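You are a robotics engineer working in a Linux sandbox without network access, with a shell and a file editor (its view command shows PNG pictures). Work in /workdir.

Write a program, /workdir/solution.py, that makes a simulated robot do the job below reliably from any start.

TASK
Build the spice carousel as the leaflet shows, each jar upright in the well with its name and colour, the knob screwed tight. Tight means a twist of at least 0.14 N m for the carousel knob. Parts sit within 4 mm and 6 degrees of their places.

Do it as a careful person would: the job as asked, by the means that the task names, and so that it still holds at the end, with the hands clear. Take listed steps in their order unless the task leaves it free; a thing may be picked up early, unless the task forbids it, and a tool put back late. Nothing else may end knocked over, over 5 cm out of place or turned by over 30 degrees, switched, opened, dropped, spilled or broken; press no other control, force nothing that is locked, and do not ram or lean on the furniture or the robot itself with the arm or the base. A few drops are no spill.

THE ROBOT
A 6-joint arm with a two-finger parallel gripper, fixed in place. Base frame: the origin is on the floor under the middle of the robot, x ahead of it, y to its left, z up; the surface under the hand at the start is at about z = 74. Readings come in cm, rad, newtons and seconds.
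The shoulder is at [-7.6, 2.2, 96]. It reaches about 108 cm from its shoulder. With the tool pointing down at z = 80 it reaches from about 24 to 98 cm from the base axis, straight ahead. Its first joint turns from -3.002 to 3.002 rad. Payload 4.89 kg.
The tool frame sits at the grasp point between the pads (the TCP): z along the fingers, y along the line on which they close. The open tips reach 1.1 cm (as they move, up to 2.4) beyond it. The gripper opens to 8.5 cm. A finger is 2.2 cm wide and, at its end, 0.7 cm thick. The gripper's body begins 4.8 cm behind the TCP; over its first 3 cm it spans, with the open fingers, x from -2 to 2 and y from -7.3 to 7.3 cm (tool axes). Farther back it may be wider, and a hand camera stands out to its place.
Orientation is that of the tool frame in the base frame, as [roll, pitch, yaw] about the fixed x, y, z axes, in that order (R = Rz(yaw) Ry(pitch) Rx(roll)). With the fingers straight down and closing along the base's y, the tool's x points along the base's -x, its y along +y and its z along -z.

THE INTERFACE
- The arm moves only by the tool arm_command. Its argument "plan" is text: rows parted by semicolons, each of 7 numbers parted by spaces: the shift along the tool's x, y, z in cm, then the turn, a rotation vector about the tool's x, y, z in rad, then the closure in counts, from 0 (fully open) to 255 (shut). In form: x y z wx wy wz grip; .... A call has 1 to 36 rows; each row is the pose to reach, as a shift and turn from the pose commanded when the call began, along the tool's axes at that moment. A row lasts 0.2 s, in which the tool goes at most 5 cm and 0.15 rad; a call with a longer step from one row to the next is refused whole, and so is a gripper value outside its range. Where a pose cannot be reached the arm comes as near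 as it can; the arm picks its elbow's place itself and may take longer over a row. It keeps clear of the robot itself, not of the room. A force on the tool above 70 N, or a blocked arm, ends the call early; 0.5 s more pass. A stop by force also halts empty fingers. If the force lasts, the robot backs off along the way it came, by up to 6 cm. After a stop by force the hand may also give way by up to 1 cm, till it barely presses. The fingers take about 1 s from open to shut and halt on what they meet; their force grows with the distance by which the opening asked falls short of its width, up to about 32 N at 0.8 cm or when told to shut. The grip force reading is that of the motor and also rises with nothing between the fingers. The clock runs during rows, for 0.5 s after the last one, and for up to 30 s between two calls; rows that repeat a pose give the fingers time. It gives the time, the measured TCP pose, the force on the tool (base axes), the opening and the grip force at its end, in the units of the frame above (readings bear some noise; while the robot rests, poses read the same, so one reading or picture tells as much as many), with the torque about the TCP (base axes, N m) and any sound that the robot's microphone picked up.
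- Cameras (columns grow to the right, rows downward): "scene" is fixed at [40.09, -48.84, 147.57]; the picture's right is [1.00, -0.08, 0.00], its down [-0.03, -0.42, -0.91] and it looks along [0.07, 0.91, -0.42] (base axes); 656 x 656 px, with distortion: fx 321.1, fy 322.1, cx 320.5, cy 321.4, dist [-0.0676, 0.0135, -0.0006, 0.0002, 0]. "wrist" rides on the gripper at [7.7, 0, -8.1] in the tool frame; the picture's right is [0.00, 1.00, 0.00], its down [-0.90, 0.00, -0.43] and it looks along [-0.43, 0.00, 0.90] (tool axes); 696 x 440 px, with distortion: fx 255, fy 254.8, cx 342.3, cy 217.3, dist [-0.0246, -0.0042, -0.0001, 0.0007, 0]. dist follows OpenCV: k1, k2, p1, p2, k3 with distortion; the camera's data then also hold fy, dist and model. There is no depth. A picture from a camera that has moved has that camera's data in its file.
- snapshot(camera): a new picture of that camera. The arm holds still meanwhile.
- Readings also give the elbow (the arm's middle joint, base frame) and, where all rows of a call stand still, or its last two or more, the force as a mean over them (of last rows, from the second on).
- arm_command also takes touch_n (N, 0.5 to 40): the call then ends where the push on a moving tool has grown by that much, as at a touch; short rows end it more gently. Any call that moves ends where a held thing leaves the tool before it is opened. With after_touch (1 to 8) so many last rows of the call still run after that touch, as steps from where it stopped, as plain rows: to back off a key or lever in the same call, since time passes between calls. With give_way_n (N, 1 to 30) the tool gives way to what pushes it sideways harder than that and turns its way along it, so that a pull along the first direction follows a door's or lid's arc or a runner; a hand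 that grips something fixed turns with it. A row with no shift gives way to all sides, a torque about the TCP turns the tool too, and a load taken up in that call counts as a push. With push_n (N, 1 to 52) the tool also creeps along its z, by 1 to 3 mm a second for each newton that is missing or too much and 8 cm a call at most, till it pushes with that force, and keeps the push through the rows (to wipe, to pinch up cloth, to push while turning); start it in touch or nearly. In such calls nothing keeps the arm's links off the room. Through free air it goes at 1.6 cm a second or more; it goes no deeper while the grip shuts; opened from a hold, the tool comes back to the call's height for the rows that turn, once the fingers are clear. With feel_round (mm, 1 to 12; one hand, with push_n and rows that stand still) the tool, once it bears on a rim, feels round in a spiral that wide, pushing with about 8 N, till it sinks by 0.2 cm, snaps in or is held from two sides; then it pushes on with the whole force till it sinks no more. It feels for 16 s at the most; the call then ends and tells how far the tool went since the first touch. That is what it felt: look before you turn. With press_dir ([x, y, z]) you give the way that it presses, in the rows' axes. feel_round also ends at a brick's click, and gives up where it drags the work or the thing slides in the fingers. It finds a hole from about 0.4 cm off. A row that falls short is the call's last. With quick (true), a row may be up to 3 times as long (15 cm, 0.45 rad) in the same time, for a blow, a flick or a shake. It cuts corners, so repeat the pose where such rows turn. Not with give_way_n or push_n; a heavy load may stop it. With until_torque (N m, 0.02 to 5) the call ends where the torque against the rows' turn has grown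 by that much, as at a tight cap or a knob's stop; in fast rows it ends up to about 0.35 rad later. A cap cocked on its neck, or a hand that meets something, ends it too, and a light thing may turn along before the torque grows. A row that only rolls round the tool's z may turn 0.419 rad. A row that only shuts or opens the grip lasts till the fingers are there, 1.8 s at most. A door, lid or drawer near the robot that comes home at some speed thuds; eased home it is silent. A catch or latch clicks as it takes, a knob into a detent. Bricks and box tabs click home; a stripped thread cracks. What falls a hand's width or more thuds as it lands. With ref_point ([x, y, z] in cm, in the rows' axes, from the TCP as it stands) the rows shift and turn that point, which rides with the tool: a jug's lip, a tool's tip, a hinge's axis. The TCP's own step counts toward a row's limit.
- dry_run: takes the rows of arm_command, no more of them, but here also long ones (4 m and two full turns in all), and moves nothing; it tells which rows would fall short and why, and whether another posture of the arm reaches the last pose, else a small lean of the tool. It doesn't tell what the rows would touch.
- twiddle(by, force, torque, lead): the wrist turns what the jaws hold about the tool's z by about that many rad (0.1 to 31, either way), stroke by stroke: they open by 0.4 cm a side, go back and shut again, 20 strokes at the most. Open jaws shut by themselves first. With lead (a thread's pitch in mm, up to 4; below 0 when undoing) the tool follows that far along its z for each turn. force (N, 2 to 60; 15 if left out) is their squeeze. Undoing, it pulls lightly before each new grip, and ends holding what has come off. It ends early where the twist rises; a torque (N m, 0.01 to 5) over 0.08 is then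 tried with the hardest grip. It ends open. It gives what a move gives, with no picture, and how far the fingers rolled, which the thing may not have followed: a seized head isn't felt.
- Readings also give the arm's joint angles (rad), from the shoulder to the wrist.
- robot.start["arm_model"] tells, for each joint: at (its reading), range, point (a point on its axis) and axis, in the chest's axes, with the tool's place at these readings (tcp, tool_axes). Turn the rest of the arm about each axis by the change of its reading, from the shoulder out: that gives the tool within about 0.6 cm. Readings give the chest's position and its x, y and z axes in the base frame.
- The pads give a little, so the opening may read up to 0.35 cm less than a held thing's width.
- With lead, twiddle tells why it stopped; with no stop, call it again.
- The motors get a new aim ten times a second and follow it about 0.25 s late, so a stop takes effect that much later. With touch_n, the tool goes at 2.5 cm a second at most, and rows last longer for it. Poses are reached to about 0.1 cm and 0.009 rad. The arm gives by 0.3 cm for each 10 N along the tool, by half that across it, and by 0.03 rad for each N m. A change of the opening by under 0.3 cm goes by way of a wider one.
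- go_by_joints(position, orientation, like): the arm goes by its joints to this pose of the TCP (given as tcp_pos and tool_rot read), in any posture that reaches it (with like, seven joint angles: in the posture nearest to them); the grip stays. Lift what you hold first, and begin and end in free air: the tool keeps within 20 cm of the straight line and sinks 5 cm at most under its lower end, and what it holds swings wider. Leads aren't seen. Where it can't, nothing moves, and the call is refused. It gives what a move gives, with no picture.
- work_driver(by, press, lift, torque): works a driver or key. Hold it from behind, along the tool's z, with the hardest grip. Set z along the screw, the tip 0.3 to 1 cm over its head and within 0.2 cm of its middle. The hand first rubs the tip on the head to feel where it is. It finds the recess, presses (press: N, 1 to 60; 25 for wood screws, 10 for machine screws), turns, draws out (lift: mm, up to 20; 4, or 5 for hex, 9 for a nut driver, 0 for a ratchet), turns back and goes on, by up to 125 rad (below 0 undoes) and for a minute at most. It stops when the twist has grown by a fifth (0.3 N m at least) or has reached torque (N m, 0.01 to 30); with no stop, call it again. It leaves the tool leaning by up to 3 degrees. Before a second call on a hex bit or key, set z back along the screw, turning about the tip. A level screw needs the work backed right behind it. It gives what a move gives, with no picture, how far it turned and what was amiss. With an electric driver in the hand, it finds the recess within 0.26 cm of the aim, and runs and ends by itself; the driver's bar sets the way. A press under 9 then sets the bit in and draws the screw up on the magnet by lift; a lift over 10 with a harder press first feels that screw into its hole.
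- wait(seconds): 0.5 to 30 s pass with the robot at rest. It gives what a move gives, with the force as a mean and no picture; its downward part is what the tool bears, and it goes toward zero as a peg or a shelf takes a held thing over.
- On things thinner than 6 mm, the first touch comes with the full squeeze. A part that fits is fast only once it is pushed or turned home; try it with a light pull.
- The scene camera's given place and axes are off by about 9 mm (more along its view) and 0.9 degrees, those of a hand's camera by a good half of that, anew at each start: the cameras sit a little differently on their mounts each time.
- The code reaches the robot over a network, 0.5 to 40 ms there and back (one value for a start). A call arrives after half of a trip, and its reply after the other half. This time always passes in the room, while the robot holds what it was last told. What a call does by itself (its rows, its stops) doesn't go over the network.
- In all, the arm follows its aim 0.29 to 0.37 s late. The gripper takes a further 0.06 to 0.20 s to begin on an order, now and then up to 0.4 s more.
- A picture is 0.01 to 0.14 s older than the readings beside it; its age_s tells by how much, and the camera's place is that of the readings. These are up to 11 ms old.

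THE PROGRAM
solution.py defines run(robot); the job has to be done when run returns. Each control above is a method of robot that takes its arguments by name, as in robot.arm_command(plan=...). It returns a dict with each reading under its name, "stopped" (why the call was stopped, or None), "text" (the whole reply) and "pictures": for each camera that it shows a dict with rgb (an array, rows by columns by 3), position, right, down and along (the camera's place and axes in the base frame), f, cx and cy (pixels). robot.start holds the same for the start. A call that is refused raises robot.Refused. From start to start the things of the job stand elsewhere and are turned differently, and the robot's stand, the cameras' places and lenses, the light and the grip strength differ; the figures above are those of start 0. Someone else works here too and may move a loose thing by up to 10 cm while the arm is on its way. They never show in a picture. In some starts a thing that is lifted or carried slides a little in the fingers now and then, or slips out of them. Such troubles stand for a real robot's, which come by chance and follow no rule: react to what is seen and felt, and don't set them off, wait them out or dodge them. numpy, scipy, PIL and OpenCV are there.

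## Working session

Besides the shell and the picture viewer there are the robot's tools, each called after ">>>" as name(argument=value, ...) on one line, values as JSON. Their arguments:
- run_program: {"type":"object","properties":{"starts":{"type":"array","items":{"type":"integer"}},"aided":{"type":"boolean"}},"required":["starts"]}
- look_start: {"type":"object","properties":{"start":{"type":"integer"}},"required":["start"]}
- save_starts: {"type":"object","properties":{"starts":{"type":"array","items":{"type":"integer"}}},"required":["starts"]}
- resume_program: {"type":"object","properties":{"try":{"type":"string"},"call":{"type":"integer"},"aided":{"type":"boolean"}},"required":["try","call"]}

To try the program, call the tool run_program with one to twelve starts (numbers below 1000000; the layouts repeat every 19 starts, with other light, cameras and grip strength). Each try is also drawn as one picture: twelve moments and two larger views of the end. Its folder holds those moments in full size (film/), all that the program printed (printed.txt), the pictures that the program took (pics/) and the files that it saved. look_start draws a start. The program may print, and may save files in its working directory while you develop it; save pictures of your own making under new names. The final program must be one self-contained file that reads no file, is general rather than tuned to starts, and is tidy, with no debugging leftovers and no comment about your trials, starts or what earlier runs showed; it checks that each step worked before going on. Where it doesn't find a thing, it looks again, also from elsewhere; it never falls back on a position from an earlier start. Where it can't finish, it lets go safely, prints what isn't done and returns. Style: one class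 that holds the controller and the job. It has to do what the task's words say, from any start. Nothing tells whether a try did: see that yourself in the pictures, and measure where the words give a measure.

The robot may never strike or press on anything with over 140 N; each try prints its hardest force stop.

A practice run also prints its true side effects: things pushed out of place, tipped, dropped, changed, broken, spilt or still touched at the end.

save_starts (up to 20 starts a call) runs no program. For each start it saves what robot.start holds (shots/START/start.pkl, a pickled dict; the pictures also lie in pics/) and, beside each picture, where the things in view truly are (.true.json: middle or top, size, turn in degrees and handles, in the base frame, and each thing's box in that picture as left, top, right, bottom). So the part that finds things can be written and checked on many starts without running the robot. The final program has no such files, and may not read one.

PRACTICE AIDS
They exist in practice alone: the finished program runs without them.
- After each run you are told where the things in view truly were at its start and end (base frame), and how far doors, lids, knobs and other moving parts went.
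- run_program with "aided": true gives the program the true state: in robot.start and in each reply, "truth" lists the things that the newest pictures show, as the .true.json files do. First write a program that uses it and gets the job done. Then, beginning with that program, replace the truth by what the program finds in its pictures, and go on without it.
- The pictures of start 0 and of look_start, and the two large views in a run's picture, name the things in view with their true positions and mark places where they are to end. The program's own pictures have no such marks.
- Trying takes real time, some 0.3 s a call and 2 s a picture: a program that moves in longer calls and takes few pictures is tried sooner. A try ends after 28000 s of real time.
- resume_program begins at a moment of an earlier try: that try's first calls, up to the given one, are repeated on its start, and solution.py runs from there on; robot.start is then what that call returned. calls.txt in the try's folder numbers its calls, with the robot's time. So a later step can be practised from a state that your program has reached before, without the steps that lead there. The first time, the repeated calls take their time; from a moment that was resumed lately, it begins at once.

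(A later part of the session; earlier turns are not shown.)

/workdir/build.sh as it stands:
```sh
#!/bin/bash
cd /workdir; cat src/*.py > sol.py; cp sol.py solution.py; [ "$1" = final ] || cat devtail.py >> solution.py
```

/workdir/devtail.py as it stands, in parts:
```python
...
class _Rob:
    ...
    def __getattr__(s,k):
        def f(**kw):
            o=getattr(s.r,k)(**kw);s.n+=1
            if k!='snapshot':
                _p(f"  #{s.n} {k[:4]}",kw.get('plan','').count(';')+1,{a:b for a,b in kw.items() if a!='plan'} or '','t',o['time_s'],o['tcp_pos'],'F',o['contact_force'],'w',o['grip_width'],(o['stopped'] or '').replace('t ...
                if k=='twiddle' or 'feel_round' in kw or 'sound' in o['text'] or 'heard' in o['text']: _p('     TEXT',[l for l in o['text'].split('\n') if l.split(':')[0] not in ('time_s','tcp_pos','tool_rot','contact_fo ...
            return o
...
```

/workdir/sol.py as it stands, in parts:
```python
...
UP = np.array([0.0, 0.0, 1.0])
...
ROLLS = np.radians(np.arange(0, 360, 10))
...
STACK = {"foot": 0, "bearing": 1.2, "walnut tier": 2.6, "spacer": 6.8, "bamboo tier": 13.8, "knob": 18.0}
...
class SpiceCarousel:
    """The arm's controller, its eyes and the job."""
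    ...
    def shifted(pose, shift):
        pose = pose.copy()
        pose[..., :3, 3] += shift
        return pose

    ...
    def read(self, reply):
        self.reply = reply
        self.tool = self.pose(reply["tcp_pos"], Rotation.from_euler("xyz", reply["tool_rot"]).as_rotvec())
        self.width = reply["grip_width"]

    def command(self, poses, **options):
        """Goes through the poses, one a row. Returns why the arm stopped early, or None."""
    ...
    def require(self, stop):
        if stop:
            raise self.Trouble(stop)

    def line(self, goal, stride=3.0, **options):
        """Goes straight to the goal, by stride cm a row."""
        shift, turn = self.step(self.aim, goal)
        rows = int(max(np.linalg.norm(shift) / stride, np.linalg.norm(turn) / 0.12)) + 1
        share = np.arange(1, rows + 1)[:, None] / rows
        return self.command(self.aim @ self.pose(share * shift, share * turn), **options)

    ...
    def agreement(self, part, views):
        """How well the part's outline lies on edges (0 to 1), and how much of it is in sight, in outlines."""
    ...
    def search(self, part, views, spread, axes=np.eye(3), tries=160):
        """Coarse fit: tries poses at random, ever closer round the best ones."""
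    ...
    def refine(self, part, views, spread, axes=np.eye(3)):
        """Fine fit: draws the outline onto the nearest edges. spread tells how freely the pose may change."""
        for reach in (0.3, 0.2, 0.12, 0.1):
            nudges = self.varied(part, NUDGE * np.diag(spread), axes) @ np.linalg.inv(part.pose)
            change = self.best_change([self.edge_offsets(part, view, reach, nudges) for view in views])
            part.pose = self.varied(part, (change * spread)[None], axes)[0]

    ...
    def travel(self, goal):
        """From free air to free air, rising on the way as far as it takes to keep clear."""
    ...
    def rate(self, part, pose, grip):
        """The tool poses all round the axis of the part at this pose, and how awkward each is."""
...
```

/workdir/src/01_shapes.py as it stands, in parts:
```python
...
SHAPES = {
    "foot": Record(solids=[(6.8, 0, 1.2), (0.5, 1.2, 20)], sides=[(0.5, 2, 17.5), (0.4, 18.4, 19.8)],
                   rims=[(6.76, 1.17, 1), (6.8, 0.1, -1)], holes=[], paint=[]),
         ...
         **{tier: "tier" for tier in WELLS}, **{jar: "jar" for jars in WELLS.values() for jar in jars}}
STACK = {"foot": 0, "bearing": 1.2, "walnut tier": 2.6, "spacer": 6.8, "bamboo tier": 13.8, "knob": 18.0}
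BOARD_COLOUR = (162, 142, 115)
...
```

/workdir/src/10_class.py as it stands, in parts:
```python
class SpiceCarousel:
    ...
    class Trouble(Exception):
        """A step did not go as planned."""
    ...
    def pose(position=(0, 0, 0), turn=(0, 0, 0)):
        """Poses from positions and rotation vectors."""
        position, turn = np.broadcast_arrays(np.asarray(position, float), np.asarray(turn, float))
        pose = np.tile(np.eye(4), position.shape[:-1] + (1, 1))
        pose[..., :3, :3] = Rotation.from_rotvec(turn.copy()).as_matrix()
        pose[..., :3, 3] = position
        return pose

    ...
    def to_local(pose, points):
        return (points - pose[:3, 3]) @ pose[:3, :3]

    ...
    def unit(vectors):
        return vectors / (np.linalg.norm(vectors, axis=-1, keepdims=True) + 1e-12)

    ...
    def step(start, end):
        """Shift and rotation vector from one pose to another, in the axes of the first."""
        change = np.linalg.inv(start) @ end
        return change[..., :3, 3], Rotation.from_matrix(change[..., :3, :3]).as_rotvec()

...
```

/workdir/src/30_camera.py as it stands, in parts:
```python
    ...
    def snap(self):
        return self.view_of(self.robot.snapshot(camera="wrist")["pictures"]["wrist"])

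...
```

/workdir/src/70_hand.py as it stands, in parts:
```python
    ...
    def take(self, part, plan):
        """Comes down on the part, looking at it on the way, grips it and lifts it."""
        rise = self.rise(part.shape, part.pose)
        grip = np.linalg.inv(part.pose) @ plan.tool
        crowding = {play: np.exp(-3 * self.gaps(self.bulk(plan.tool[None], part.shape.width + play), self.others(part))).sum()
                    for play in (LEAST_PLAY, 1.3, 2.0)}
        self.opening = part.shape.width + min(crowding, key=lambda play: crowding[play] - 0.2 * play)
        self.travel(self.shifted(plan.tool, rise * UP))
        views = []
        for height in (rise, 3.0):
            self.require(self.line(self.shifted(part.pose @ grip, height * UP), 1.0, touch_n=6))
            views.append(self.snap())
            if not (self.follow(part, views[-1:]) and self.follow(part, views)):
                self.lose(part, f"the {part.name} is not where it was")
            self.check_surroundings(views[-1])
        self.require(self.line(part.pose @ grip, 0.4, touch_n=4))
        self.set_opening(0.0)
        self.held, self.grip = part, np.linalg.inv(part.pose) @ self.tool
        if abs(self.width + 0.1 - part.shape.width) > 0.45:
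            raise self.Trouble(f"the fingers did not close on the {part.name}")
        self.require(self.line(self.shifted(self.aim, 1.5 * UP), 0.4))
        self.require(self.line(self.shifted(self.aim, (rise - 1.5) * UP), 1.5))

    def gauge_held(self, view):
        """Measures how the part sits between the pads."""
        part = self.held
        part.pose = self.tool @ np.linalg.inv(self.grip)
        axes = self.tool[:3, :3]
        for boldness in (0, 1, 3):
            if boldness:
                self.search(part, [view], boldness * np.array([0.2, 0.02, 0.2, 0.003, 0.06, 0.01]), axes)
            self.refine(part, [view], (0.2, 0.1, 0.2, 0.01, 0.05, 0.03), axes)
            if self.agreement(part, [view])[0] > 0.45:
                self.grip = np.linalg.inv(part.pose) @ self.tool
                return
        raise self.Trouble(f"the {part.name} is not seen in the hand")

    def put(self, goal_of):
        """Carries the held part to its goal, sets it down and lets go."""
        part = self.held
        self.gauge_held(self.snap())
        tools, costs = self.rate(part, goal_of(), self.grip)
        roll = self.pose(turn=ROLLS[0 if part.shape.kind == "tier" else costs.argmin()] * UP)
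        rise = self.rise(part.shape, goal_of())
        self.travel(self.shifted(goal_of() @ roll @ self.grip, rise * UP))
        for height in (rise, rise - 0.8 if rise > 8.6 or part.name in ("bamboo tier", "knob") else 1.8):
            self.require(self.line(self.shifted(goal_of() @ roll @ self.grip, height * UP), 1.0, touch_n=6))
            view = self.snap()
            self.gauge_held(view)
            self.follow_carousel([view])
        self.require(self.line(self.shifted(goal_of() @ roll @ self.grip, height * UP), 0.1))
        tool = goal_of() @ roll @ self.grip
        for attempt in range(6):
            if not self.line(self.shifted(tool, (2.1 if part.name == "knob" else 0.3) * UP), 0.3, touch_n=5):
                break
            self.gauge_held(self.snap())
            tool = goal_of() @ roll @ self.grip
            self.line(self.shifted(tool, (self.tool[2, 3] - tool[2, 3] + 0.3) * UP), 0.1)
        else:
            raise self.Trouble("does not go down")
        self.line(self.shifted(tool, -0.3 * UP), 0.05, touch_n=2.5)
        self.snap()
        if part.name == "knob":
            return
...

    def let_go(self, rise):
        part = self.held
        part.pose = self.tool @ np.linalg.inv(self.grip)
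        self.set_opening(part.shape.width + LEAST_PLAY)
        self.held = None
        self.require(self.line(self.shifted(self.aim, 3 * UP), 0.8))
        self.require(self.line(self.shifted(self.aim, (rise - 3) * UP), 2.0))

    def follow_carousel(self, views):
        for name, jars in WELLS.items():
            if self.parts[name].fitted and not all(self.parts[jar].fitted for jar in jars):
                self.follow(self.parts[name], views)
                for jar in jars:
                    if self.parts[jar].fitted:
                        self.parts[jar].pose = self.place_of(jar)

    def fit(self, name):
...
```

>>> run_program(starts=[0], aided=true)

```text
start 0: the program ran to its end; ended at 147 s after 104 calls; force stops 0; side effects: carousel ring is still touched; picture: runs/010_start0/film.png
truly, at the start (base frame, cm): carousel foot middle [41.0, 57.0, 85.3], turned 0.0 degrees; brass bearing middle [29.4, 38.1, 76.0], turned 119.0 degrees; spacer tube middle [68.6, 52.4, 78.8], turned 137.0 degrees; thyme jar middle [51.2, 72.1, 78.9], turned -23.0 degrees; sage jar middle [72.6, 36.7, 78.9], turned -86.0 degrees; mint jar middle [73.9, 51.8, 78.9], turned -173.0 degrees; rosemary jar middle [29.6, 49.9, 78.9], turned -93.0 degrees; garlic jar middle [64.1, 62.3, 78.9], turned 29.0 degrees; pepper jar middle [63.2, 36.6, 78.9], turned 5.0 degrees; walnut tier middle [17.5, 44.8, 77.4], turned 0.0 degrees; paprika jar middle [30.5, 68.2, 78.9], turned 16.0 degrees; cumin jar middle [72.3, 70.9, 78.9], turned -70.0 degrees; turmeric jar middle [47.7, 44.1, 78.9], turned -60.0 degrees; cloves jar middle [56.1, 37.9, 78.9], turned -143.0 degrees; sumac jar middle [71.2, 62.3, 78.9], turned -165.0 degrees; juniper jar middle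 [65.6, 72.5, 78.9], turned 158.0 degrees
truly, at the end (base frame, cm): carousel foot middle [41.0, 57.2, 85.4], turned 0.0 degrees; brass bearing middle [41.1, 57.6, 94.7], turned 109.0 degrees; spacer tube middle [68.6, 52.4, 78.8], turned 137.0 degrees; thyme jar middle [51.2, 72.1, 78.9], turned -23.0 degrees; sage jar middle [72.6, 36.7, 78.9], turned -86.0 degrees; mint jar middle [73.9, 51.8, 78.9], turned -173.0 degrees; rosemary jar middle [29.6, 49.9, 78.9], turned -93.0 degrees; garlic jar middle [64.1, 62.3, 78.9], turned 29.0 degrees; pepper jar middle [63.2, 36.6, 78.9], turned 5.0 degrees; walnut tier middle [17.5, 44.8, 77.4], turned 0.0 degrees; paprika jar middle [30.5, 68.2, 78.9], turned 16.0 degrees; cumin jar middle [72.3, 70.9, 78.9], turned -70.0 degrees; turmeric jar middle [47.7, 44.1, 78.9], turned -60.0 degrees; cloves jar middle [56.1, 37.9, 78.9], turned -143.0 degrees; sumac jar middle [71.2, 62.3, 78.9], turned -165.0 degrees; juniper jar middle [65.6, 72.5, 78.9], turned 158.0 degrees
 File "solution.py", line 1212, in run
    try: c.run()
         ~~~~~^^
  File "solution.py", line 1155, in run
    self.fit(name)
    ~~~~~~~~^^^^^^
  File "solution.py", line 1144, in fit
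    self.put(lambda: self.place_of(name))
    ~~~~~~~~^^^^^^^^^^^^^^^^^^^^^^^^^^^^^
  File "solution.py", line 1111, in put
    raise self.Trouble("does not go down")
<run_path>._Dev.Trouble: does not go down
```

```bash
cd /workdir && sed -n '/TAKE/,/TROUBLE/p' runs/010_start0/trace.txt | cut -c1-200; python ov.py 010_start0 39 40 42 45
```

```text
TAKE bearing cost 3.2 lean 40 tilt 40 goal [41.06 57.01 76.49] [0. 0. 1.]
  #71 arm_ 14  t 111.8 [29.63, 37.14, 86.65] F [-0.8, 1.0, 0.5] w 5.31  off [ 0.03 -0.08  0.07] 0.2
  #72 arm_ 1 {'touch_n': 6} t 112.7 [29.63, 37.15, 86.54] F [-0.2, -0.5, -0.8] w 5.31  off [ 0.03 -0.07 -0.04] 0.2
  #73 snap 35
    follow True bearing a0.93 m0.63 at [29.46 38.1  76.02] tilt 0.0 err [0.06 0.   0.02] T0
    follow True bearing a0.93 m0.63 at [29.46 38.1  76.02] tilt 0.0 err [ 0.06 -0.    0.02] T0
  #74 arm_ 6 {'touch_n': 6} t 115.6 [29.56, 37.27, 81.02] F [0.0, -0.2, -0.2] w 5.31  off [-0.05  0.06 -0.09] 0.2
  #75 snap 36
    follow True bearing a0.90 m0.64 at [29.42 38.12 76.03] tilt 0.0 err [0.02 0.02 0.03] T0
    follow True bearing a0.92 m1.27 at [29.45 38.08 76.04] tilt 0.0 err [ 0.05 -0.02  0.04] T0
  #76 arm_ 8 {'touch_n': 4} t 118.0 [29.63, 37.21, 78.1] F [-0.7, 0.5, -0.6] w 5.31  off [ 0.03  0.02 -0.03] 0.2
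  #77 arm_ 5  t 120.3 [29.63, 37.2, 78.11] F [0.6, 0.3, 0.7] w 3.39  off [ 0.02  0.01 -0.01] 0.1
  #78 arm_ 4  t 121.8 [29.65, 37.21, 79.59] F [-0.2, 0.0, -0.4] w 3.39  off [ 0.03  0.01 -0.03] 0.1
  #79 arm_ 5  t 123.5 [29.63, 37.24, 86.6] F [0.5, 0.7, -0.4] w 3.39  off [0.   0.04 0.02] 0.2
  #80 snap 37
    gauge bearing a0.88 m0.47 at [29.53 37.87 84.58] tilt 0.8 err [ 0.03 -0.23  0.08] T0 d [ 0.11  0.02 -0.2 ] [-0.53  0.18  0.45]
  #81 arm_ 13  t 126.9 [41.1, 56.39, 99.26] F [0.1, -0.3, -1.2] w 3.39  off [-0.01  0.1   0.1 ] 0.2
  #82 arm_ 1 {'touch_n': 6} t 127.8 [41.12, 56.36, 99.27] F [-0.1, -0.4, -0.6] w 3.39  off [0.01 0.07 0.11] 0.2
  #83 snap 38
    gauge bearing a0.89 m0.47 at [41.14 57.1  97.26] tilt 0.1 err [ 0.04 -0.2   0.06] T1 d [-0.03 -0.01  0.04] [ 0.01 -0.09 -0.01]
  #84 arm_ 1 {'touch_n': 6} t 128.9 [41.09, 56.2, 98.41] F [-0.5, 0.8, -0.9] w 3.39  off [-0.01 -0.04  0.03] 0.4
  #85 snap 39
    gauge bearing a0.90 m0.47 at [41.11 56.97 96.38] tilt 0.4 err [ 0.01 -0.13  0.08] T1 d [-0.01 -0.    0.02] [-0.12 -0.    0.11]
  #86 arm_ 1  t 129.9 [41.09, 56.19, 98.44] F [-1.2, -0.2, -0.9] w 3.39  off [-0.   -0.02  0.05] 0.4
  #87 arm_ 36 {'touch_n': 5} t 131.2 [41.11, 56.21, 97.94] F [0.1, 0.0, -1.2] w 3.39 stopped in row 4: TOUCH off [ 0.02 -0.   18.45] 0.4
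  #88 snap 40
    gauge bearing a0.88 m0.47 at [41.12 56.98 95.92] tilt 0.4 err [ 0.02 -0.12  0.12] T1 d [-0. -0. -0.] [ 0.14  0.04 -0.12]
  #89 arm_ 3  t 132.6 [41.09, 56.23, 98.19] F [-1.0, -0.1, -0.7] w 3.39  off [-0.    0.01 -0.02] 0.6
  #90 arm_ 36 {'touch_n': 5} t 134.7 [41.01, 56.08, 96.6] F [0.0, -0.6, -1.4] w 3.39 stopped in row 8: TOUCH off [-0.08 -0.14 17.12] 0.5
  #91 snap 41
    gauge bearing a0.85 m0.47 at [41.03 56.85 94.58] tilt 0.4 err [ 0.03 -0.15  0.08] T1 d [ 0.    0.   -0.01] [-0.04 -0.05  0.04]
  #92 arm_ 4  t 136.2 [41.04, 56.24, 96.79] F [-1.2, -2.7, -1.6] w 3.39  off [-0.05  0.02 -0.08] 0.5
  #93 arm_ 36 {'touch_n': 5} t 137.3 [41.01, 56.22, 96.71] F [0.6, -0.1, -0.5] w 3.39 stopped in row 3: TOUCH off [-0.08 -0.   17.23] 0.4
  #94 snap 42
    gauge bearing a0.86 m0.38 at [41.03 56.92 94.7 ] tilt 2.5 err [ 0.03 -0.18  0.1 ] T2 d [ 0.06  0.01 -0.09] [-1.75 -0.16  1.57]
  #95 arm_ 3  t 138.8 [41.08, 56.19, 96.98] F [-1.4, -3.9, -1.8] w 3.39  off [-0.02 -0.03  0.01] 0.4
  #96 arm_ 36 {'touch_n': 5} t 140.1 [41.07, 56.17, 96.64] F [0.0, -4.2, -1.7] w 3.39 stopped in row 4: TOUCH off [-0.03 -0.05 17.22] 0.2
  #97 snap 43
    gauge bearing a0.92 m0.21 at [41.1  56.69 94.79] tilt 2.3 err [-0.   -0.41  0.19] T4 d [ 0.11  0.01 -0.23] [-1.53  0.08  1.48]
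  #98 arm_ 4  t 141.7 [41.18, 56.39, 97.0] F [-1.6, -4.4, -1.9] w 3.39  off [0.07 0.02 0.08] 0.2
  #99 arm_ 36 {'touch_n': 5} t 143.0 [41.16, 56.33, 96.73] F [-0.8, -4.1, -2.7] w 3.39 stopped in row 4: TOUCH off [ 0.05 -0.04 17.43] 0.2
  #100 snap 44
    gauge bearing a0.91 m0.21 at [41.2  56.91 94.9 ] tilt 0.9 err [ 0.   -0.49  0.2 ] T1 d [-0.01 -0.01 -0.02] [ 0.58  0.06 -0.57]
  #101 arm_ 3  t 144.3 [41.2, 56.37, 96.81] F [-1.4, -3.6, -2.3] w 3.39  off [ 0.1  -0.04 -0.18] 0.1
  #102 arm_ 36 {'touch_n': 5} t 145.6 [41.14, 56.22, 96.63] F [-3.0, -4.1, -1.0] w 3.39 stopped in row 4: TOUCH off [ 0.04 -0.19 17.35] 0.1
  #103 snap 45
    gauge bearing a0.90 m0.21 at [41.13 56.76 94.8 ] tilt 0.2 err [ 0.03 -0.44  0.2 ] T2 d [ 0.01 -0.   -0.03] [ 0.14  0.14 -0.13]
  #104 arm_ 4  t 147.2 [41.14, 56.56, 96.8] F [-0.4, -4.3, -1.2] w 3.39  off [ 0.03  0.11 -0.09] 0.3
TROUBLE does not go down
```

View /tmp/m.png

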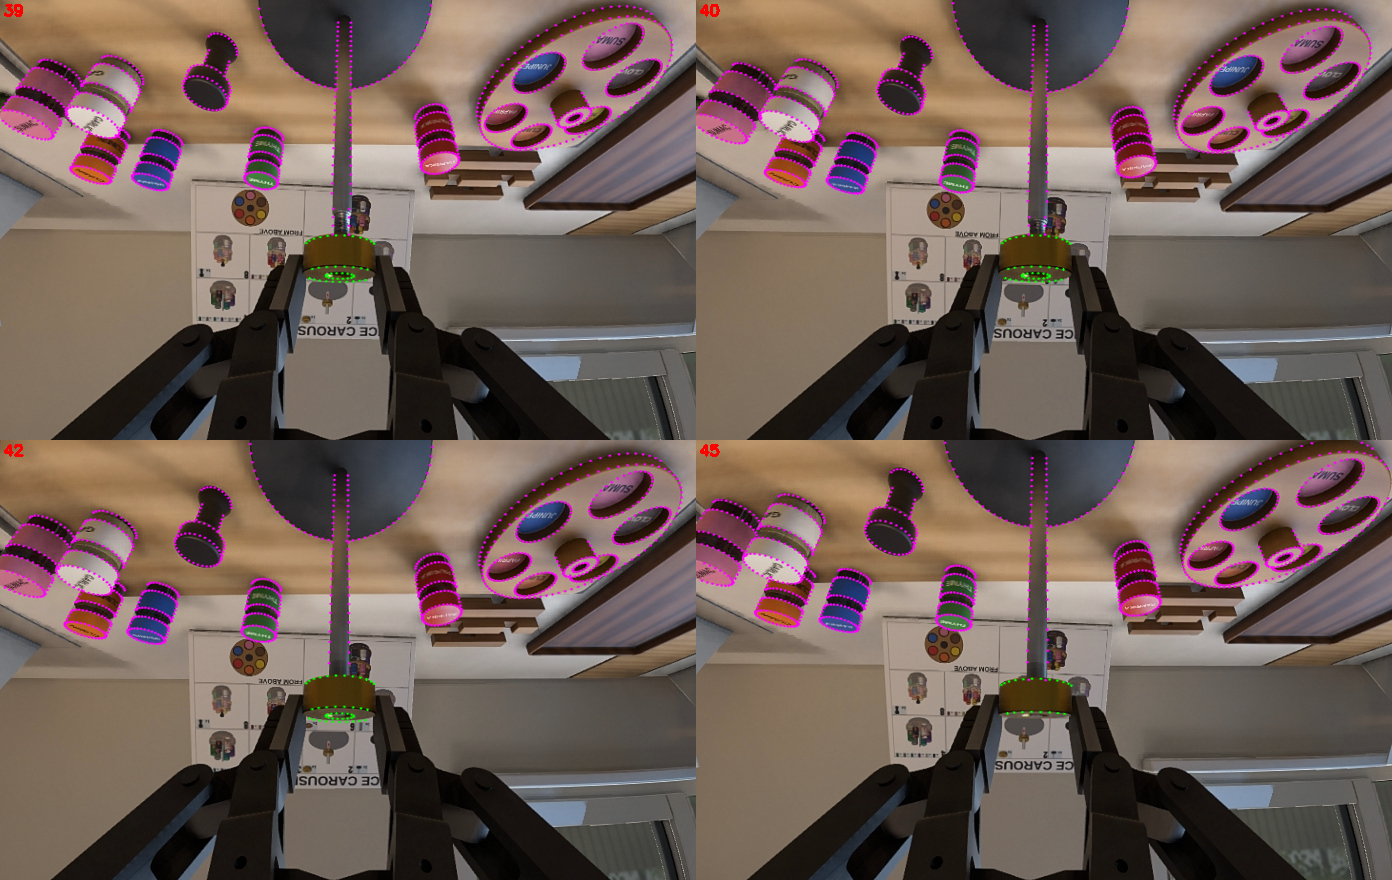

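```bash
cd /workdir && sed -n 80,92p runs/010_start0/calls.txt | cut -c1-150; cat sol.py > solution.py; cat >> solution.py <<'E'

def run(robot):
    np.set_printoptions(precision=2,suppress=True)
    c=SpiceCarousel.__new__(SpiceCarousel);c.robot=robot;c.read(robot.start);c.aim=c.tool.copy();c.opening=0
    P=c.aim.copy()
    def go(x,y,z):
        r=c.line(c.shifted(P,np.array([x,y,z])),0.1);w=robot.wait(seconds=1)
        print((x,y,z),np.array(w['tcp_pos']),w['contact_force'],r or '')
    for z in (0,-.4,-.8,-1.2,-1.6,-1.8,-2.0,-2.2,-2.5,-3,-4,-6): go(-.05,-.1,z)
    for x in (0.05,.1,.15,.2,-.1,-.15,-.2,-.25): go(x,-.1,-6)
    for y in (0,.05,.1,.15,-.15,-.2,-.25,-.3): go(-.05,y,-6)
E
```

```text
80 123.5 s snapshot
81 126.9 s arm_command
82 127.8 s arm_command
83 127.9 s snapshot
84 128.9 s arm_command
85 128.9 s snapshot
86 129.9 s arm_command
87 131.2 s arm_command
88 131.2 s snapshot
89 132.6 s arm_command
90 134.7 s arm_command
91 134.7 s snapshot
92 136.2 s arm_command
```

>>> resume_program(try="010_start0", call=86)

```text
start 0: the program ran to its end; ended at 210 s after 56 calls; force stops 0; side effects: carousel ring is still touched; picture: runs/011_start0/film.png
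truly, at the start (base frame, cm): carousel foot middle [41.0, 57.0, 85.3], turned 0.0 degrees; brass bearing middle [29.4, 38.1, 76.0], turned 119.0 degrees; spacer tube middle [68.6, 52.4, 78.8], turned 137.0 degrees; thyme jar middle [51.2, 72.1, 78.9], turned -23.0 degrees; sage jar middle [72.6, 36.7, 78.9], turned -86.0 degrees; mint jar middle [73.9, 51.8, 78.9], turned -173.0 degrees; rosemary jar middle [29.6, 49.9, 78.9], turned -93.0 degrees; garlic jar middle [64.1, 62.3, 78.9], turned 29.0 degrees; pepper jar middle [63.2, 36.6, 78.9], turned 5.0 degrees; walnut tier middle [17.5, 44.8, 77.4], turned 0.0 degrees; paprika jar middle [30.5, 68.2, 78.9], turned 16.0 degrees; cumin jar middle [72.3, 70.9, 78.9], turned -70.0 degrees; turmeric jar middle [47.7, 44.1, 78.9], turned -60.0 degrees; cloves jar middle [56.1, 37.9, 78.9], turned -143.0 degrees; sumac jar middle [71.2, 62.3, 78.9], turned -165.0 degrees; juniper jar middle [65.6, 72.5, 78.9], turned 158.0 degrees
truly, at the end (base frame, cm): carousel foot middle [41.1, 57.0, 85.3], turned 0.0 degrees; brass bearing middle [41.1, 57.0, 90.4], turned 109.0 degrees; spacer tube middle [68.6, 52.4, 78.8], turned 137.0 degrees; thyme jar middle [51.2, 72.1, 78.9], turned -23.0 degrees; sage jar middle [72.6, 36.7, 78.9], turned -86.0 degrees; mint jar middle [73.9, 51.8, 78.9], turned -173.0 degrees; rosemary jar middle [29.6, 49.9, 78.9], turned -93.0 degrees; garlic jar middle [64.1, 62.3, 78.9], turned 29.0 degrees; pepper jar middle [63.2, 36.6, 78.9], turned 5.0 degrees; walnut tier middle [17.5, 44.8, 77.4], turned 0.0 degrees; paprika jar middle [30.5, 68.2, 78.9], turned 16.0 degrees; cumin jar middle [72.3, 70.9, 78.9], turned -70.0 degrees; turmeric jar middle [47.7, 44.1, 78.9], turned -60.0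 degrees; cloves jar middle [56.1, 37.9, 78.9], turned -143.0 degrees; sumac jar middle [71.2, 62.3, 78.9], turned -165.0 degrees; juniper jar middle [65.6, 72.5, 78.9], turned 158.0 degrees
(-0.05, -0.1, 0) [41.   56.09 98.41] [0.0, 0.2, -0.5] 
(-0.05, -0.1, -0.4) [40.98 56.09 97.94] [0.5, 0.4, -2.5] 
(-0.05, -0.1, -0.8) [40.99 56.02 97.52] [-0.4, 0.5, -1.2] 
(-0.05, -0.1, -1.2) [41.   56.14 97.18] [-0.2, 0.3, -1.1] 
(-0.05, -0.1, -1.6) [41.09 56.07 96.78] [-0.5, -0.1, -0.7] 
(-0.05, -0.1, -1.8) [41.08 56.09 96.63] [0.2, -0.3, -1.1] 
(-0.05, -0.1, -2.0) [41.01 56.1  96.39] [0.8, 0.7, -1.4] 
(-0.05, -0.1, -2.2) [41.01 56.09 96.28] [-0.2, -0.8, -0.9] 
(-0.05, -0.1, -2.5) [41.08 56.08 95.98] [-0.2, -0.2, -0.9] 
(-0.05, -0.1, -3) [41.08 56.05 95.41] [0.4, 0.2, -1.0] 
(-0.05, -0.1, -4) [41.05 56.03 94.43] [1.0, 0.8, -1.8] 
(-0.05, -0.1, -6) [41.08 56.06 92.39] [-0.3, -0.5, -1.2] 
(0.05, -0.1, -6) [41.11 56.05 92.38] [-1.8, -0.4, 0.2] 
(0.1, -0.1, -6) [41.12 56.04 92.37] [-3.0, -0.7, -1.1] 
(0.15, -0.1, -6) [41.13 56.09 92.36] [-6.4, -3.4, 0.0] 
(0.2, -0.1, -6) [41.22 56.09 92.4 ] [-6.0, -2.7, -0.5] 
(-0.1, -0.1, -6) [41.13 56.06 92.4 ] [-1.7, -3.2, -1.5] 
(-0.15, -0.1, -6) [41.03 56.08 92.5 ] [0.7, 0.3, -0.7] 
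(-0.2, -0.1, -6) [41.03 56.08 92.48] [0.1, -1.5, -1.0] 
(-0.25, -0.1, -6) [40.99 56.06 92.47] [2.5, -1.7, -0.4] 
(-0.05, 0, -6) [41.06 56.11 92.33] [0.6, -2.9, -0.2] 
(-0.05, 0.05, -6) [41.05 56.12 92.35] [0.1, -3.4, -1.5] 
(-0.05, 0.1, -6) [41.06 56.14 92.37] [0.3, -5.0, -1.8] 
(-0.05, 0.15, -6) [41.07 56.18 92.39] [-0.4, -5.4, -1.6] 
(-0.05, -0.15, -6) [41.07 56.16 92.42] [0.2, -3.9, -1.1] 
(-0.05, -0.2, -6) [41.06 56.14 92.49] [-0.1, -0.6, -0.5] 
(-0.05, -0.25, -6) [41.05 56.04 92.5 ] [0.3, -0.6, -0.1] 
(-0.05, -0.3, -6) [41.05 56.02 92.49] [0.9, 3.0, -1.1]
```

```bash
cd /workdir && cat sol.py > solution.py; cat >> solution.py <<'E'

def run(robot):
    np.set_printoptions(precision=2,suppress=True)
    c=SpiceCarousel.__new__(SpiceCarousel);c.robot=robot;c.read(robot.start);c.aim=c.tool.copy();c.opening=0
    P=c.shifted(c.aim,np.array([-.05,-.13,0]))
    for x,y in ((0,0),(.1,.1),(-.2,0),(0,.3),(.25,-.25)):
        c.line(c.shifted(P,np.array([x,y,0])),.5)
        r=c.command([c.aim]*3,push_n=12,feel_round=4,press_dir=(-c.aim[2,:3]).tolist())
        print(x,y,c.reply['time_s'],c.tool[:3,3],c.reply['contact_force'],r,'|',c.reply['text'].split('time_s')[0],c.reply['text'].split('chest axes')[1][60:])
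        c.line(c.shifted(c.aim,(P[2,3]-c.aim[2,3])*UP),.5)
E
```

```text
(no output)
```

>>> resume_program(try="010_start0", call=86)

```text
start 0: the program ran to its end; ended at 209 s after 15 calls; force stops 0; side effects: carousel ring is still touched; picture: runs/012_start0/film.png
truly, at the start (base frame, cm): carousel foot middle [41.0, 57.0, 85.3], turned 0.0 degrees; brass bearing middle [29.4, 38.1, 76.0], turned 119.0 degrees; spacer tube middle [68.6, 52.4, 78.8], turned 137.0 degrees; thyme jar middle [51.2, 72.1, 78.9], turned -23.0 degrees; sage jar middle [72.6, 36.7, 78.9], turned -86.0 degrees; mint jar middle [73.9, 51.8, 78.9], turned -173.0 degrees; rosemary jar middle [29.6, 49.9, 78.9], turned -93.0 degrees; garlic jar middle [64.1, 62.3, 78.9], turned 29.0 degrees; pepper jar middle [63.2, 36.6, 78.9], turned 5.0 degrees; walnut tier middle [17.5, 44.8, 77.4], turned 0.0 degrees; paprika jar middle [30.5, 68.2, 78.9], turned 16.0 degrees; cumin jar middle [72.3, 70.9, 78.9], turned -70.0 degrees; turmeric jar middle [47.7, 44.1, 78.9], turned -60.0 degrees; cloves jar middle [56.1, 37.9, 78.9], turned -143.0 degrees; sumac jar middle [71.2, 62.3, 78.9], turned -165.0 degrees; juniper jar middle [65.6, 72.5, 78.9], turned 158.0 degrees
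truly, at the end (base frame, cm): carousel foot middle [41.0, 57.0, 85.3], turned 0.0 degrees; brass bearing middle [41.0, 57.0, 96.4], turned 110.0 degrees; spacer tube middle [68.6, 52.4, 78.8], turned 137.0 degrees; thyme jar middle [51.2, 72.1, 78.9], turned -23.0 degrees; sage jar middle [72.6, 36.7, 78.9], turned -86.0 degrees; mint jar middle [73.9, 51.8, 78.9], turned -173.0 degrees; rosemary jar middle [29.6, 49.9, 78.9], turned -93.0 degrees; garlic jar middle [64.1, 62.3, 78.9], turned 29.0 degrees; pepper jar middle [63.2, 36.6, 78.9], turned 5.0 degrees; walnut tier middle [17.5, 44.8, 77.4], turned 0.0 degrees; paprika jar middle [30.5, 68.2, 78.9], turned 16.0 degrees; cumin jar middle [72.3, 70.9, 78.9], turned -70.0 degrees; turmeric jar middle [47.7, 44.1, 78.9], turned -60.0 degrees; cloves jar middle [56.1, 37.9, 78.9], turned -143.0 degrees; sumac jar middle [71.2, 62.3, 78.9], turned -165.0 degrees; juniper jar middle [65.6, 72.5, 78.9], turned 158.0 degrees
0 0 143.5 [41.04 56.1  90.43] [0.6, 0.5, -1.5] the arm fell short |  
0.1 0.1 158.0 [41.06 56.08 90.4 ] [-0.4, -0.2, 0.0] the arm fell short |  
-0.2 0 175.7 [40.91 56.07 90.47] [3.9, -0.5, 0.0] the arm fell short |  
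0 0.3 189.2 [41.05 56.11 90.42] [-0.1, -0.1, -1.2] the arm fell short |  
0.25 -0.25 205.5 [40.99 56.03 90.46] [0.0, 0.0, -1.4] the arm fell short |
```

```bash
cd /workdir
python - <<'E'
s=open('src/70_hand.py').read()
a=s.index('    def gauge_held(');b=s.index('    def let_go(')
s=s[:a]+'''    def gauge_held(self, view):
        """Checks how the part sits between the pads, and takes note if it has slid or swung."""
        part = self.held
        part.pose = expected = self.tool @ np.linalg.inv(self.grip)
        middle, axes = self.middle(part), self.tool[:3, :3]
        fits = []
        for boldness in (0, 1, 2, 4):
            part.pose = expected
            if boldness:
                self.search(part, [view], boldness * np.array([0.2, 0.02, 0.2, 0.003, 0.06, 0.01]), axes)
            self.refine(part, [view], (0.1, 0.05, 0.1, 0.005, 0.03, 0.02), axes)
            fits.append((self.agreement(part, [view])[0] - 0.02 * boldness, part.pose))
            if fits[-1][0] > 0.7:
                break
        agreement, part.pose = max(fits, key=lambda fit: fit[0])
        if agreement < 0.35:
            raise self.Trouble(f"the {part.name} is not seen in the hand")
        shift, ray = self.middle(part) - middle, self.unit(middle - view.pose[:3, 3])
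        swing = np.linalg.norm(self.step(expected, part.pose)[1][:3 if part.shape.kind == "tier" else 2])
        if np.linalg.norm(shift - 0.6 * (shift @ ray) * ray) < 0.13 and swing < 0.12 / part.shape.size:
            part.pose = expected
        self.grip = np.linalg.inv(part.pose) @ self.tool

    def put(self, goal_of):
        """Carries the held part to its goal, sets it down and lets go."""
        part = self.held
        self.gauge_held(self.snap())
        tools, costs = self.rate(part, goal_of(), self.grip)
        roll = self.pose(turn=ROLLS[0 if part.shape.kind == "tier" else costs.argmin()] * UP)
        rise = self.rise(part.shape, goal_of())
        self.travel(self.shifted(goal_of() @ roll @ self.grip, rise * UP))
        height = rise - 0.7 if part.name in STACK else 1.8
        self.require(self.line(self.shifted(goal_of() @ roll @ self.grip, height * UP), 1.0, touch_n=6))
        view = self.snap()
        self.gauge_held(view)
        self.follow_carousel([view])
        tool = goal_of() @ roll @ self.grip
        self.require(self.line(self.shifted(tool, height * UP), 0.1))
        if part.name == "knob":
            self.line(tool, 0.1, touch_n=3)
            self.snap()
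            return
        self.lower(tool[2, 3])
        self.snap()
        self.let_go(rise)

    def lower(self, seat):
        """Straight down until the held part bears with the tool at this height, feeling its way if it catches."""
        for _ in range(4):
            way = self.aim[2, 3] - seat
            if way < 0.5 or not self.line(self.shifted(self.aim, (0.3 - way) * UP), min(way / 8, 0.5), touch_n=7):
                self.line(self.shifted(self.aim, (seat - 0.3 - self.aim[2, 3]) * UP), 0.06, touch_n=3)
            if self.tool[2, 3] - seat > 0.3:
                self.command([self.aim] * 3, push_n=9, feel_round=4, press_dir=(-self.aim[2, :3]).tolist())
                self.aim = self.tool.copy()
            if self.tool[2, 3] - seat <= 0.3:
                return
        raise self.Trouble(f"the {self.held.name} does not go down")

'''+s[b:]
s=s.replace('''        self.held, self.grip = part, np.linalg.inv(part.pose) @ self.tool
''','''        part.pose = self.shifted(part.pose, -self.to_local(self.tool, self.middle(part))[1] * self.tool[:3, 1])
        self.held, self.grip = part, np.linalg.inv(part.pose) @ self.tool
''')
open('src/70_hand.py','w').write(s)
E
./build.sh
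```

```text
(no output)
```

>>> run_program(starts=[0], aided=true)

```text
start 0: the program ran to its end; ended at 180 s after 94 calls; force stops 0; side effects: carousel ring is still touched; picture: runs/013_start0/film.png
truly, at the start (base frame, cm): carousel foot middle [41.0, 57.0, 85.3], turned 0.0 degrees; brass bearing middle [29.4, 38.1, 76.0], turned 119.0 degrees; spacer tube middle [68.6, 52.4, 78.8], turned 137.0 degrees; thyme jar middle [51.2, 72.1, 78.9], turned -23.0 degrees; sage jar middle [72.6, 36.7, 78.9], turned -86.0 degrees; mint jar middle [73.9, 51.8, 78.9], turned -173.0 degrees; rosemary jar middle [29.6, 49.9, 78.9], turned -93.0 degrees; garlic jar middle [64.1, 62.3, 78.9], turned 29.0 degrees; pepper jar middle [63.2, 36.6, 78.9], turned 5.0 degrees; walnut tier middle [17.5, 44.8, 77.4], turned 0.0 degrees; paprika jar middle [30.5, 68.2, 78.9], turned 16.0 degrees; cumin jar middle [72.3, 70.9, 78.9], turned -70.0 degrees; turmeric jar middle [47.7, 44.1, 78.9], turned -60.0 degrees; cloves jar middle [56.1, 37.9, 78.9], turned -143.0 degrees; sumac jar middle [71.2, 62.3, 78.9], turned -165.0 degrees; juniper jar middle [65.6, 72.5, 78.9], turned 158.0 degrees
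truly, at the end (base frame, cm): carousel foot middle [41.1, 56.7, 85.3], turned 0.0 degrees; brass bearing middle [41.1, 56.7, 77.8], turned 180.0 degrees; spacer tube middle [68.6, 52.4, 78.8], turned 137.0 degrees; thyme jar middle [51.2, 72.1, 78.9], turned -23.0 degrees; sage jar middle [72.6, 36.7, 78.9], turned -86.0 degrees; mint jar middle [73.9, 51.8, 78.9], turned -173.0 degrees; rosemary jar middle [29.6, 49.9, 78.9], turned -93.0 degrees; garlic jar middle [64.1, 62.3, 78.9], turned 29.0 degrees; pepper jar middle [63.2, 36.6, 78.9], turned 5.0 degrees; walnut tier middle [17.5, 44.8, 77.4], turned 0.0 degrees; paprika jar middle [30.5, 68.2, 78.9], turned 16.0 degrees; cumin jar middle [72.3, 70.9, 78.9], turned -70.0 degrees; turmeric jar middle [47.7, 44.1, 78.9], turned -60.0 degrees; cloves jar middle [56.1, 37.9, 78.9], turned -143.0 degrees; sumac jar middle [71.2, 62.3, 78.9], turned -165.0 degrees; bamboo tier middle [17.5, 64.2, 77.4], turned 0.0 degrees
)
    ~~~~~~~~^^^^^^
  File "solution.py", line 1161, in fit
    self.put(lambda: self.place_of(name))
    ~~~~~~~~^^^^^^^^^^^^^^^^^^^^^^^^^^^^^
  File "solution.py", line 1118, in put
    self.lower(tool[2, 3])
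    ~~~~~~~~~~^^^^^^^^^^^^
  File "solution.py", line 1133, in lower
    raise self.Trouble(f"the {self.held.name} does not go down")
<run_path>._Dev.Trouble: the bearing does not go down
```

```bash
cd /workdir && sed -n '/#77/,/TROUBLE/p' runs/013_start0/trace.txt | cut -c1-200; ls runs/013_start0/film
```

```text
  #77 arm_ 5  t 123.3 [29.63, 37.24, 78.17] F [-0.6, -0.4, 0.8] w 3.4  off [0.02 0.04 0.02] 0.3
  #78 arm_ 4  t 124.8 [29.66, 37.17, 79.64] F [-0.6, 0.1, 0.0] w 3.4  off [ 0.04 -0.04 -0.01] 0.2
  #79 arm_ 5  t 126.5 [29.66, 37.26, 86.61] F [-0.6, 0.5, -1.6] w 3.4  off [0.03 0.06 0.  ] 0.2
  #80 snap 37
    gauge bearing a0.86 m0.49 at [29.57 38.07 84.48] tilt 0.1 err [ 0.07 -0.03  0.08] T0 d [ 0. -0.  0.] [ 0. -0.  0.]
  #81 arm_ 14  t 130.2 [42.02, 56.75, 99.25] F [0.4, -1.7, -1.4] w 3.4  off [ 0.17  0.04 -0.05] 0.5
  #82 arm_ 1 {'touch_n': 6} t 131.2 [42.01, 56.66, 98.64] F [-0.4, -0.9, -0.9] w 3.4  off [ 0.16 -0.05  0.04] 0.4
  #83 snap 38
    gauge bearing a0.90 m0.49 at [41.3  56.96 96.51] tilt 0.3 err [ 0.1  -0.04  0.01] T0 d [-0.  0. -0.] [0. 0. 0.]
  #84 arm_ 1  t 132.1 [42.01, 56.66, 98.64] F [-0.1, 0.9, -1.1] w 3.4  off [ 0.16 -0.05  0.04] 0.3
  #85 arm_ 36 {'touch_n': 7} t 140.0 [41.9, 56.65, 81.06] F [0.1, -0.8, -1.4] w 3.4 
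  #86 arm_ 3 {'touch_n': 7} t 141.6 [41.86, 56.66, 79.97] F [0.4, 0.2, 0.2] w 3.4 stopped in row 3: TOUCH off [-0.04 -0.04  0.37] 0.2
  #87 arm_ 3 {'push_n': 9, 'feel_round': 4, 'press_dir': [0.6388480523811821, 0.005071908800040936, 0.7693162169809593]} t 147.9 [41.87, 56.62, 79.97] F [1.1, 0.5, 1.3] w 3.4 stopped in row 3: it sank
     TEXT ['mean force: [-0.99, 0.24, 6.71]', 'moment: [-0.01, 0.04, -0.01]', "joints allow a turn about the tool's z of: [5.411, -0.698]", 'the tool went since the first touch: [-0.03, -0.04, 0.0]', 
  #88 arm_ 5 {'touch_n': 7} t 149.5 [41.87, 56.62, 79.97] F [-0.3, 0.8, 0.6] w 3.4 stopped in row 5: TOUCH off [-0.    0.    0.37] 0.0
  #89 arm_ 3 {'push_n': 9, 'feel_round': 4, 'press_dir': [0.6388480523811821, 0.011226210587564914, 0.7692510241557138]} t 161.8 [41.86, 56.58, 79.91] F [0.5, -1.2, -0.1] w 3.4 stopped in row 3: it sa
     TEXT ['mean force: [0.53, 0.77, 6.22]', 'moment: [-0.05, 0.01, 0.0]', "joints allow a turn about the tool's z of: [5.236, -0.698]", 'the tool went since the first touch: [-0.02, -0.05, -0.07]', '
  #90 arm_ 5 {'touch_n': 7} t 163.5 [41.87, 56.57, 79.91] F [-0.1, 0.3, 0.5] w 3.4 stopped in row 5: TOUCH off [ 0.01 -0.01  0.31] 0.1
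  #91 arm_ 3 {'push_n': 9, 'feel_round': 4, 'press_dir': [0.6403854395311471, 0.0012232429681781204, 0.7680527276907105]} t 169.3 [41.88, 56.45, 79.89] F [0.5, 1.0, 1.2] w 3.4 stopped in row 3: it san
     TEXT ['mean force: [0.71, -1.55, 6.76]', 'moment: [0.03, 0.01, -0.03]', "joints allow a turn about the tool's z of: [5.411, -0.698]", 'the tool went since the first touch: [0.0, -0.11, 0.0]', 'st
  #92 arm_ 4 {'touch_n': 7} t 170.8 [41.89, 56.46, 79.88] F [-1.0, -0.4, 5.8] w 3.4  off [0.01 0.01 0.28] 0.3
  #93 arm_ 12 {'touch_n': 3} t 172.1 [41.89, 56.45, 79.89] F [-0.5, -0.1, 0.1] w 3.4 stopped in row 3: TOUCH off [ 0.01 -0.    0.89] 0.1
  #94 arm_ 3 {'push_n': 9, 'feel_round': 4, 'press_dir': [0.640385439531147, 0.005063475315047528, 0.7680370108622591]} t 180.0 [41.9, 56.35, 79.86] F [0.8, 1.2, 0.2] w 3.4 stopped in row 3: it sank a
     TEXT ['mean force: [-0.04, 0.49, 6.43]', 'moment: [-0.02, 0.03, -0.01]', "joints allow a turn about the tool's z of: [5.411, -0.698]", 'the tool went since the first touch: [0.04, -0.09, -0.03]',
TROUBLE the bearing does not go down
00_0s.png
01_12s.png
02_26s.png
03_41s.png
04_55s.png
05_69s.png
06_97s.png
07_115s.png
08_130s.png
09_148s.png
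10_171s.png
11_180s.png
```

View /workdir/runs/013_start0/film.png

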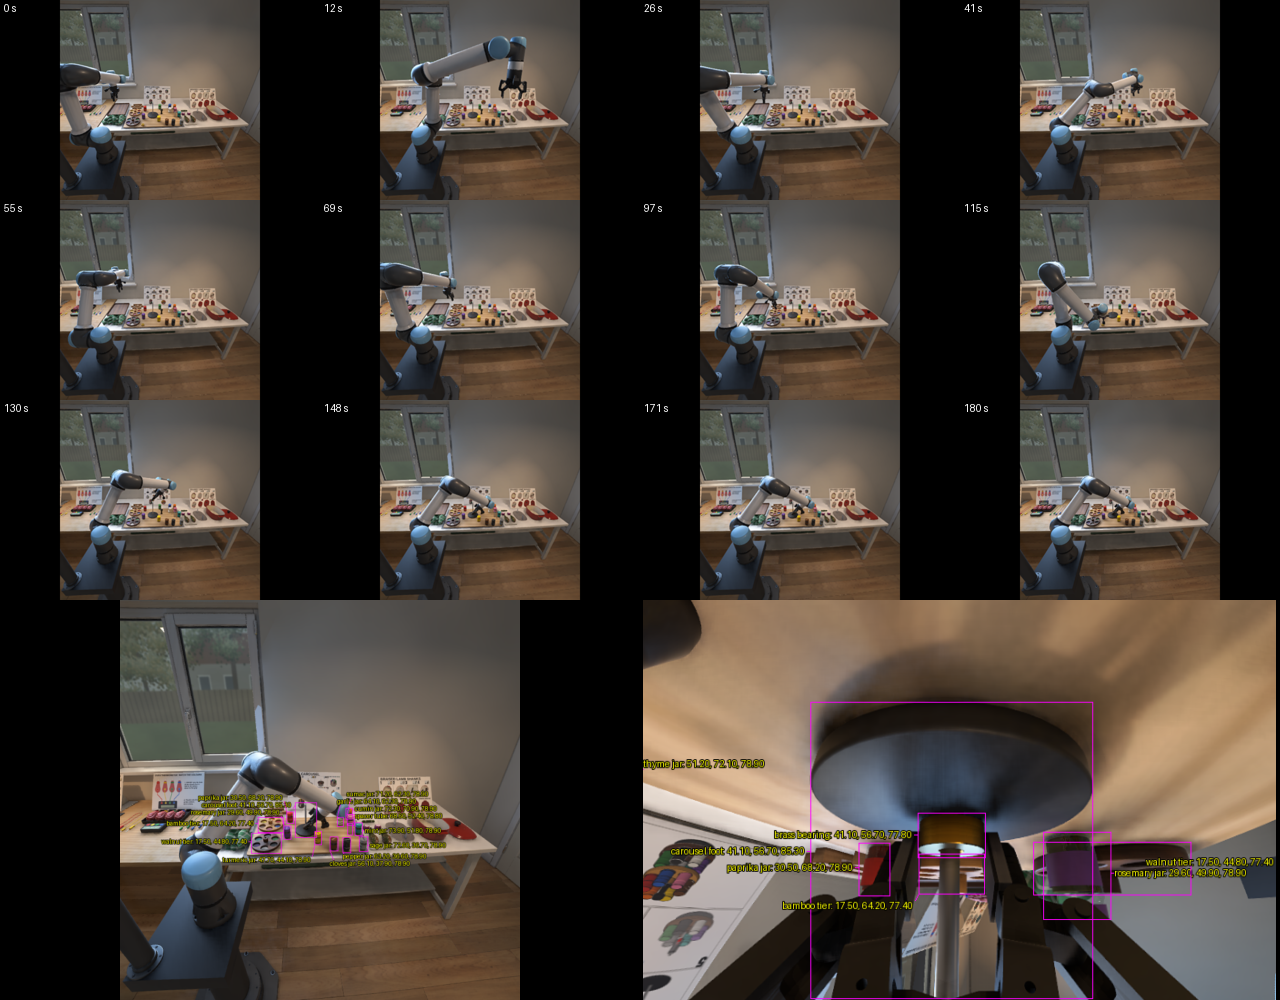

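```bash
cd /workdir && python - <<'E'
s=open('src/01_shapes.py').read()
s=s.replace('"bearing": 1.2, "walnut tier": 2.6, "spacer": 6.8, "bamboo tier": 13.8, "knob": 18.0','"bearing": 1.8, "walnut tier": 3.2, "spacer": 7.4, "bamboo tier": 14.4, "knob": 18.6')
s=s.replace('solids=[(6.8, 0, 1.2), (0.5, 1.2, 20)], sides=[(0.5, 2, 17.5), (0.4, 18.4, 19.8)]','solids=[(6.8, 0, 1.2), (3.0, 1.2, 1.7), (0.5, 1.7, 20)], sides=[(0.5, 2.4, 17.5)]')
open('src/01_shapes.py','w').write(s)
s=open('devtail.py').read()
s=s.replace("if a!='plan'","if a not in('plan','press_dir')").replace("'chest axes')]","'chest axes','moment','stopped','mean force') and 'joints allow' not in l]")
open('devtail.py','w').write(s)
E
./build.sh
```

```text
(no output)
```

>>> run_program(starts=[0], aided=true)

```text
start 0: the program ran to its end; ended at 732 s after 426 calls; force stops 0; side effects: none; picture: runs/014_start0/film.png
truly, at the start (base frame, cm): carousel foot middle [41.0, 57.0, 85.3], turned 0.0 degrees; brass bearing middle [29.4, 38.1, 76.0], turned 119.0 degrees; spacer tube middle [68.6, 52.4, 78.8], turned 137.0 degrees; thyme jar middle [51.2, 72.1, 78.9], turned -23.0 degrees; sage jar middle [72.6, 36.7, 78.9], turned -86.0 degrees; mint jar middle [73.9, 51.8, 78.9], turned -173.0 degrees; rosemary jar middle [29.6, 49.9, 78.9], turned -93.0 degrees; garlic jar middle [64.1, 62.3, 78.9], turned 29.0 degrees; pepper jar middle [63.2, 36.6, 78.9], turned 5.0 degrees; walnut tier middle [17.5, 44.8, 77.4], turned 0.0 degrees; paprika jar middle [30.5, 68.2, 78.9], turned 16.0 degrees; cumin jar middle [72.3, 70.9, 78.9], turned -70.0 degrees; turmeric jar middle [47.7, 44.1, 78.9], turned -60.0 degrees; cloves jar middle [56.1, 37.9, 78.9], turned -143.0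 degrees; sumac jar middle [71.2, 62.3, 78.9], turned -165.0 degrees; juniper jar middle [65.6, 72.5, 78.9], turned 158.0 degrees
truly, at the end (base frame, cm): carousel foot middle [41.0, 57.0, 85.3], turned 0.0 degrees; rosemary jar middle [36.1, 54.2, 82.5], turned -12.0 degrees; garlic jar middle [40.9, 51.4, 82.5], turned -11.0 degrees; pepper jar middle [45.9, 54.3, 82.5], turned 44.0 degrees; walnut tier middle [41.0, 57.0, 80.6], turned 0.0 degrees; paprika jar middle [46.0, 59.7, 93.7], turned 106.0 degrees; cumin jar middle [41.2, 62.6, 93.7], turned 29.0 degrees; turmeric jar middle [36.2, 59.9, 93.7], turned 20.0 degrees; cloves jar middle [36.0, 54.3, 93.7], turned 165.0 degrees; sumac jar middle [41.0, 51.4, 93.7], turned -156.0 degrees; juniper jar middle [45.8, 54.1, 93.7], turned 177.0 degrees; bamboo tier middle [41.0, 57.0, 91.8], turned -1.0 degrees; carousel knob middle [39.3, 60.2, 96.6], turned -36.0 degrees; large beech board middle [41.0, 54.5, 74.7], turned 0.0 degrees; short oak bar middle [18.0, 77.0, 75.1], turned 0.0 degrees; long oak bar middle [18.0, 82.0, 75.1], turned 0.0 degrees
time_s: 727.8
tcp_pos: [41.03, 57.04, 101.86]
tool_rot: [2.859, 0.054, -1.93]
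contact_force: [-0.5, 0.3, -1.2]
mean force: [0.05, 0.09, 0.01]
moment: [-0.01, -0.02, -0.01]
grip_width: 0.0
gripper_force: 23.7
joint angles: [0.717, 0.433, 0.0, 1.36, 1.702, 1.297, -0.513]
elbow: [19.09, 12.22, 134.67]
chest position: [0.01, 0.01, 96.0]
chest axes: [[1.0, 0.0, 0.0], [0.0, 1.0, 0.0], [0.0, 0.0, 1.0]]
fingers rolled: 4.538
strokes: 2
stopped: the grip shut on nothing
time_s: 730.0
tcp_pos: [41.03, 57.04, 101.86]
tool_rot: [2.859, 0.054, -1.93]
contact_force: [0.7, 0.1, 0.8]
mean force: [0.1, -0.11, -0.14]
moment: [0.02, 0.01, 0.03]
grip_width: 0.0
gripper_force: 23.2
joint angles: [0.717, 0.433, 0.0, 1.36, 1.702, 1.297, -0.513]
elbow: [19.09, 12.22, 134.67]
chest position: [0.01, 0.01, 96.0]
chest axes: [[1.0, 0.0, 0.0], [0.0, 1.0, 0.0], [0.0, 0.0, 1.0]]
fingers rolled: 0.0
strokes: 0
stopped: the jaws are shut, and hold nothing
time_s: 732.1
tcp_pos: [41.03, 57.04, 101.85]
tool_rot: [2.859, 0.054, -1.93]
contact_force: [0.1, -0.3, 0.0]
mean force: [0.03, 0.07, -0.09]
moment: [0.0, -0.03, 0.0]
grip_width: 0.0
gripper_force: 23.5
joint angles: [0.717, 0.433, 0.0, 1.36, 1.702, 1.297, -0.513]
elbow: [19.09, 12.22, 134.67]
chest position: [0.01, 0.01, 96.0]
chest axes: [[1.0, 0.0, 0.0], [0.0, 1.0, 0.0], [0.0, 0.0, 1.0]]
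fingers rolled: 0.0
strokes: 0
stopped: the jaws are shut, and hold nothing
```

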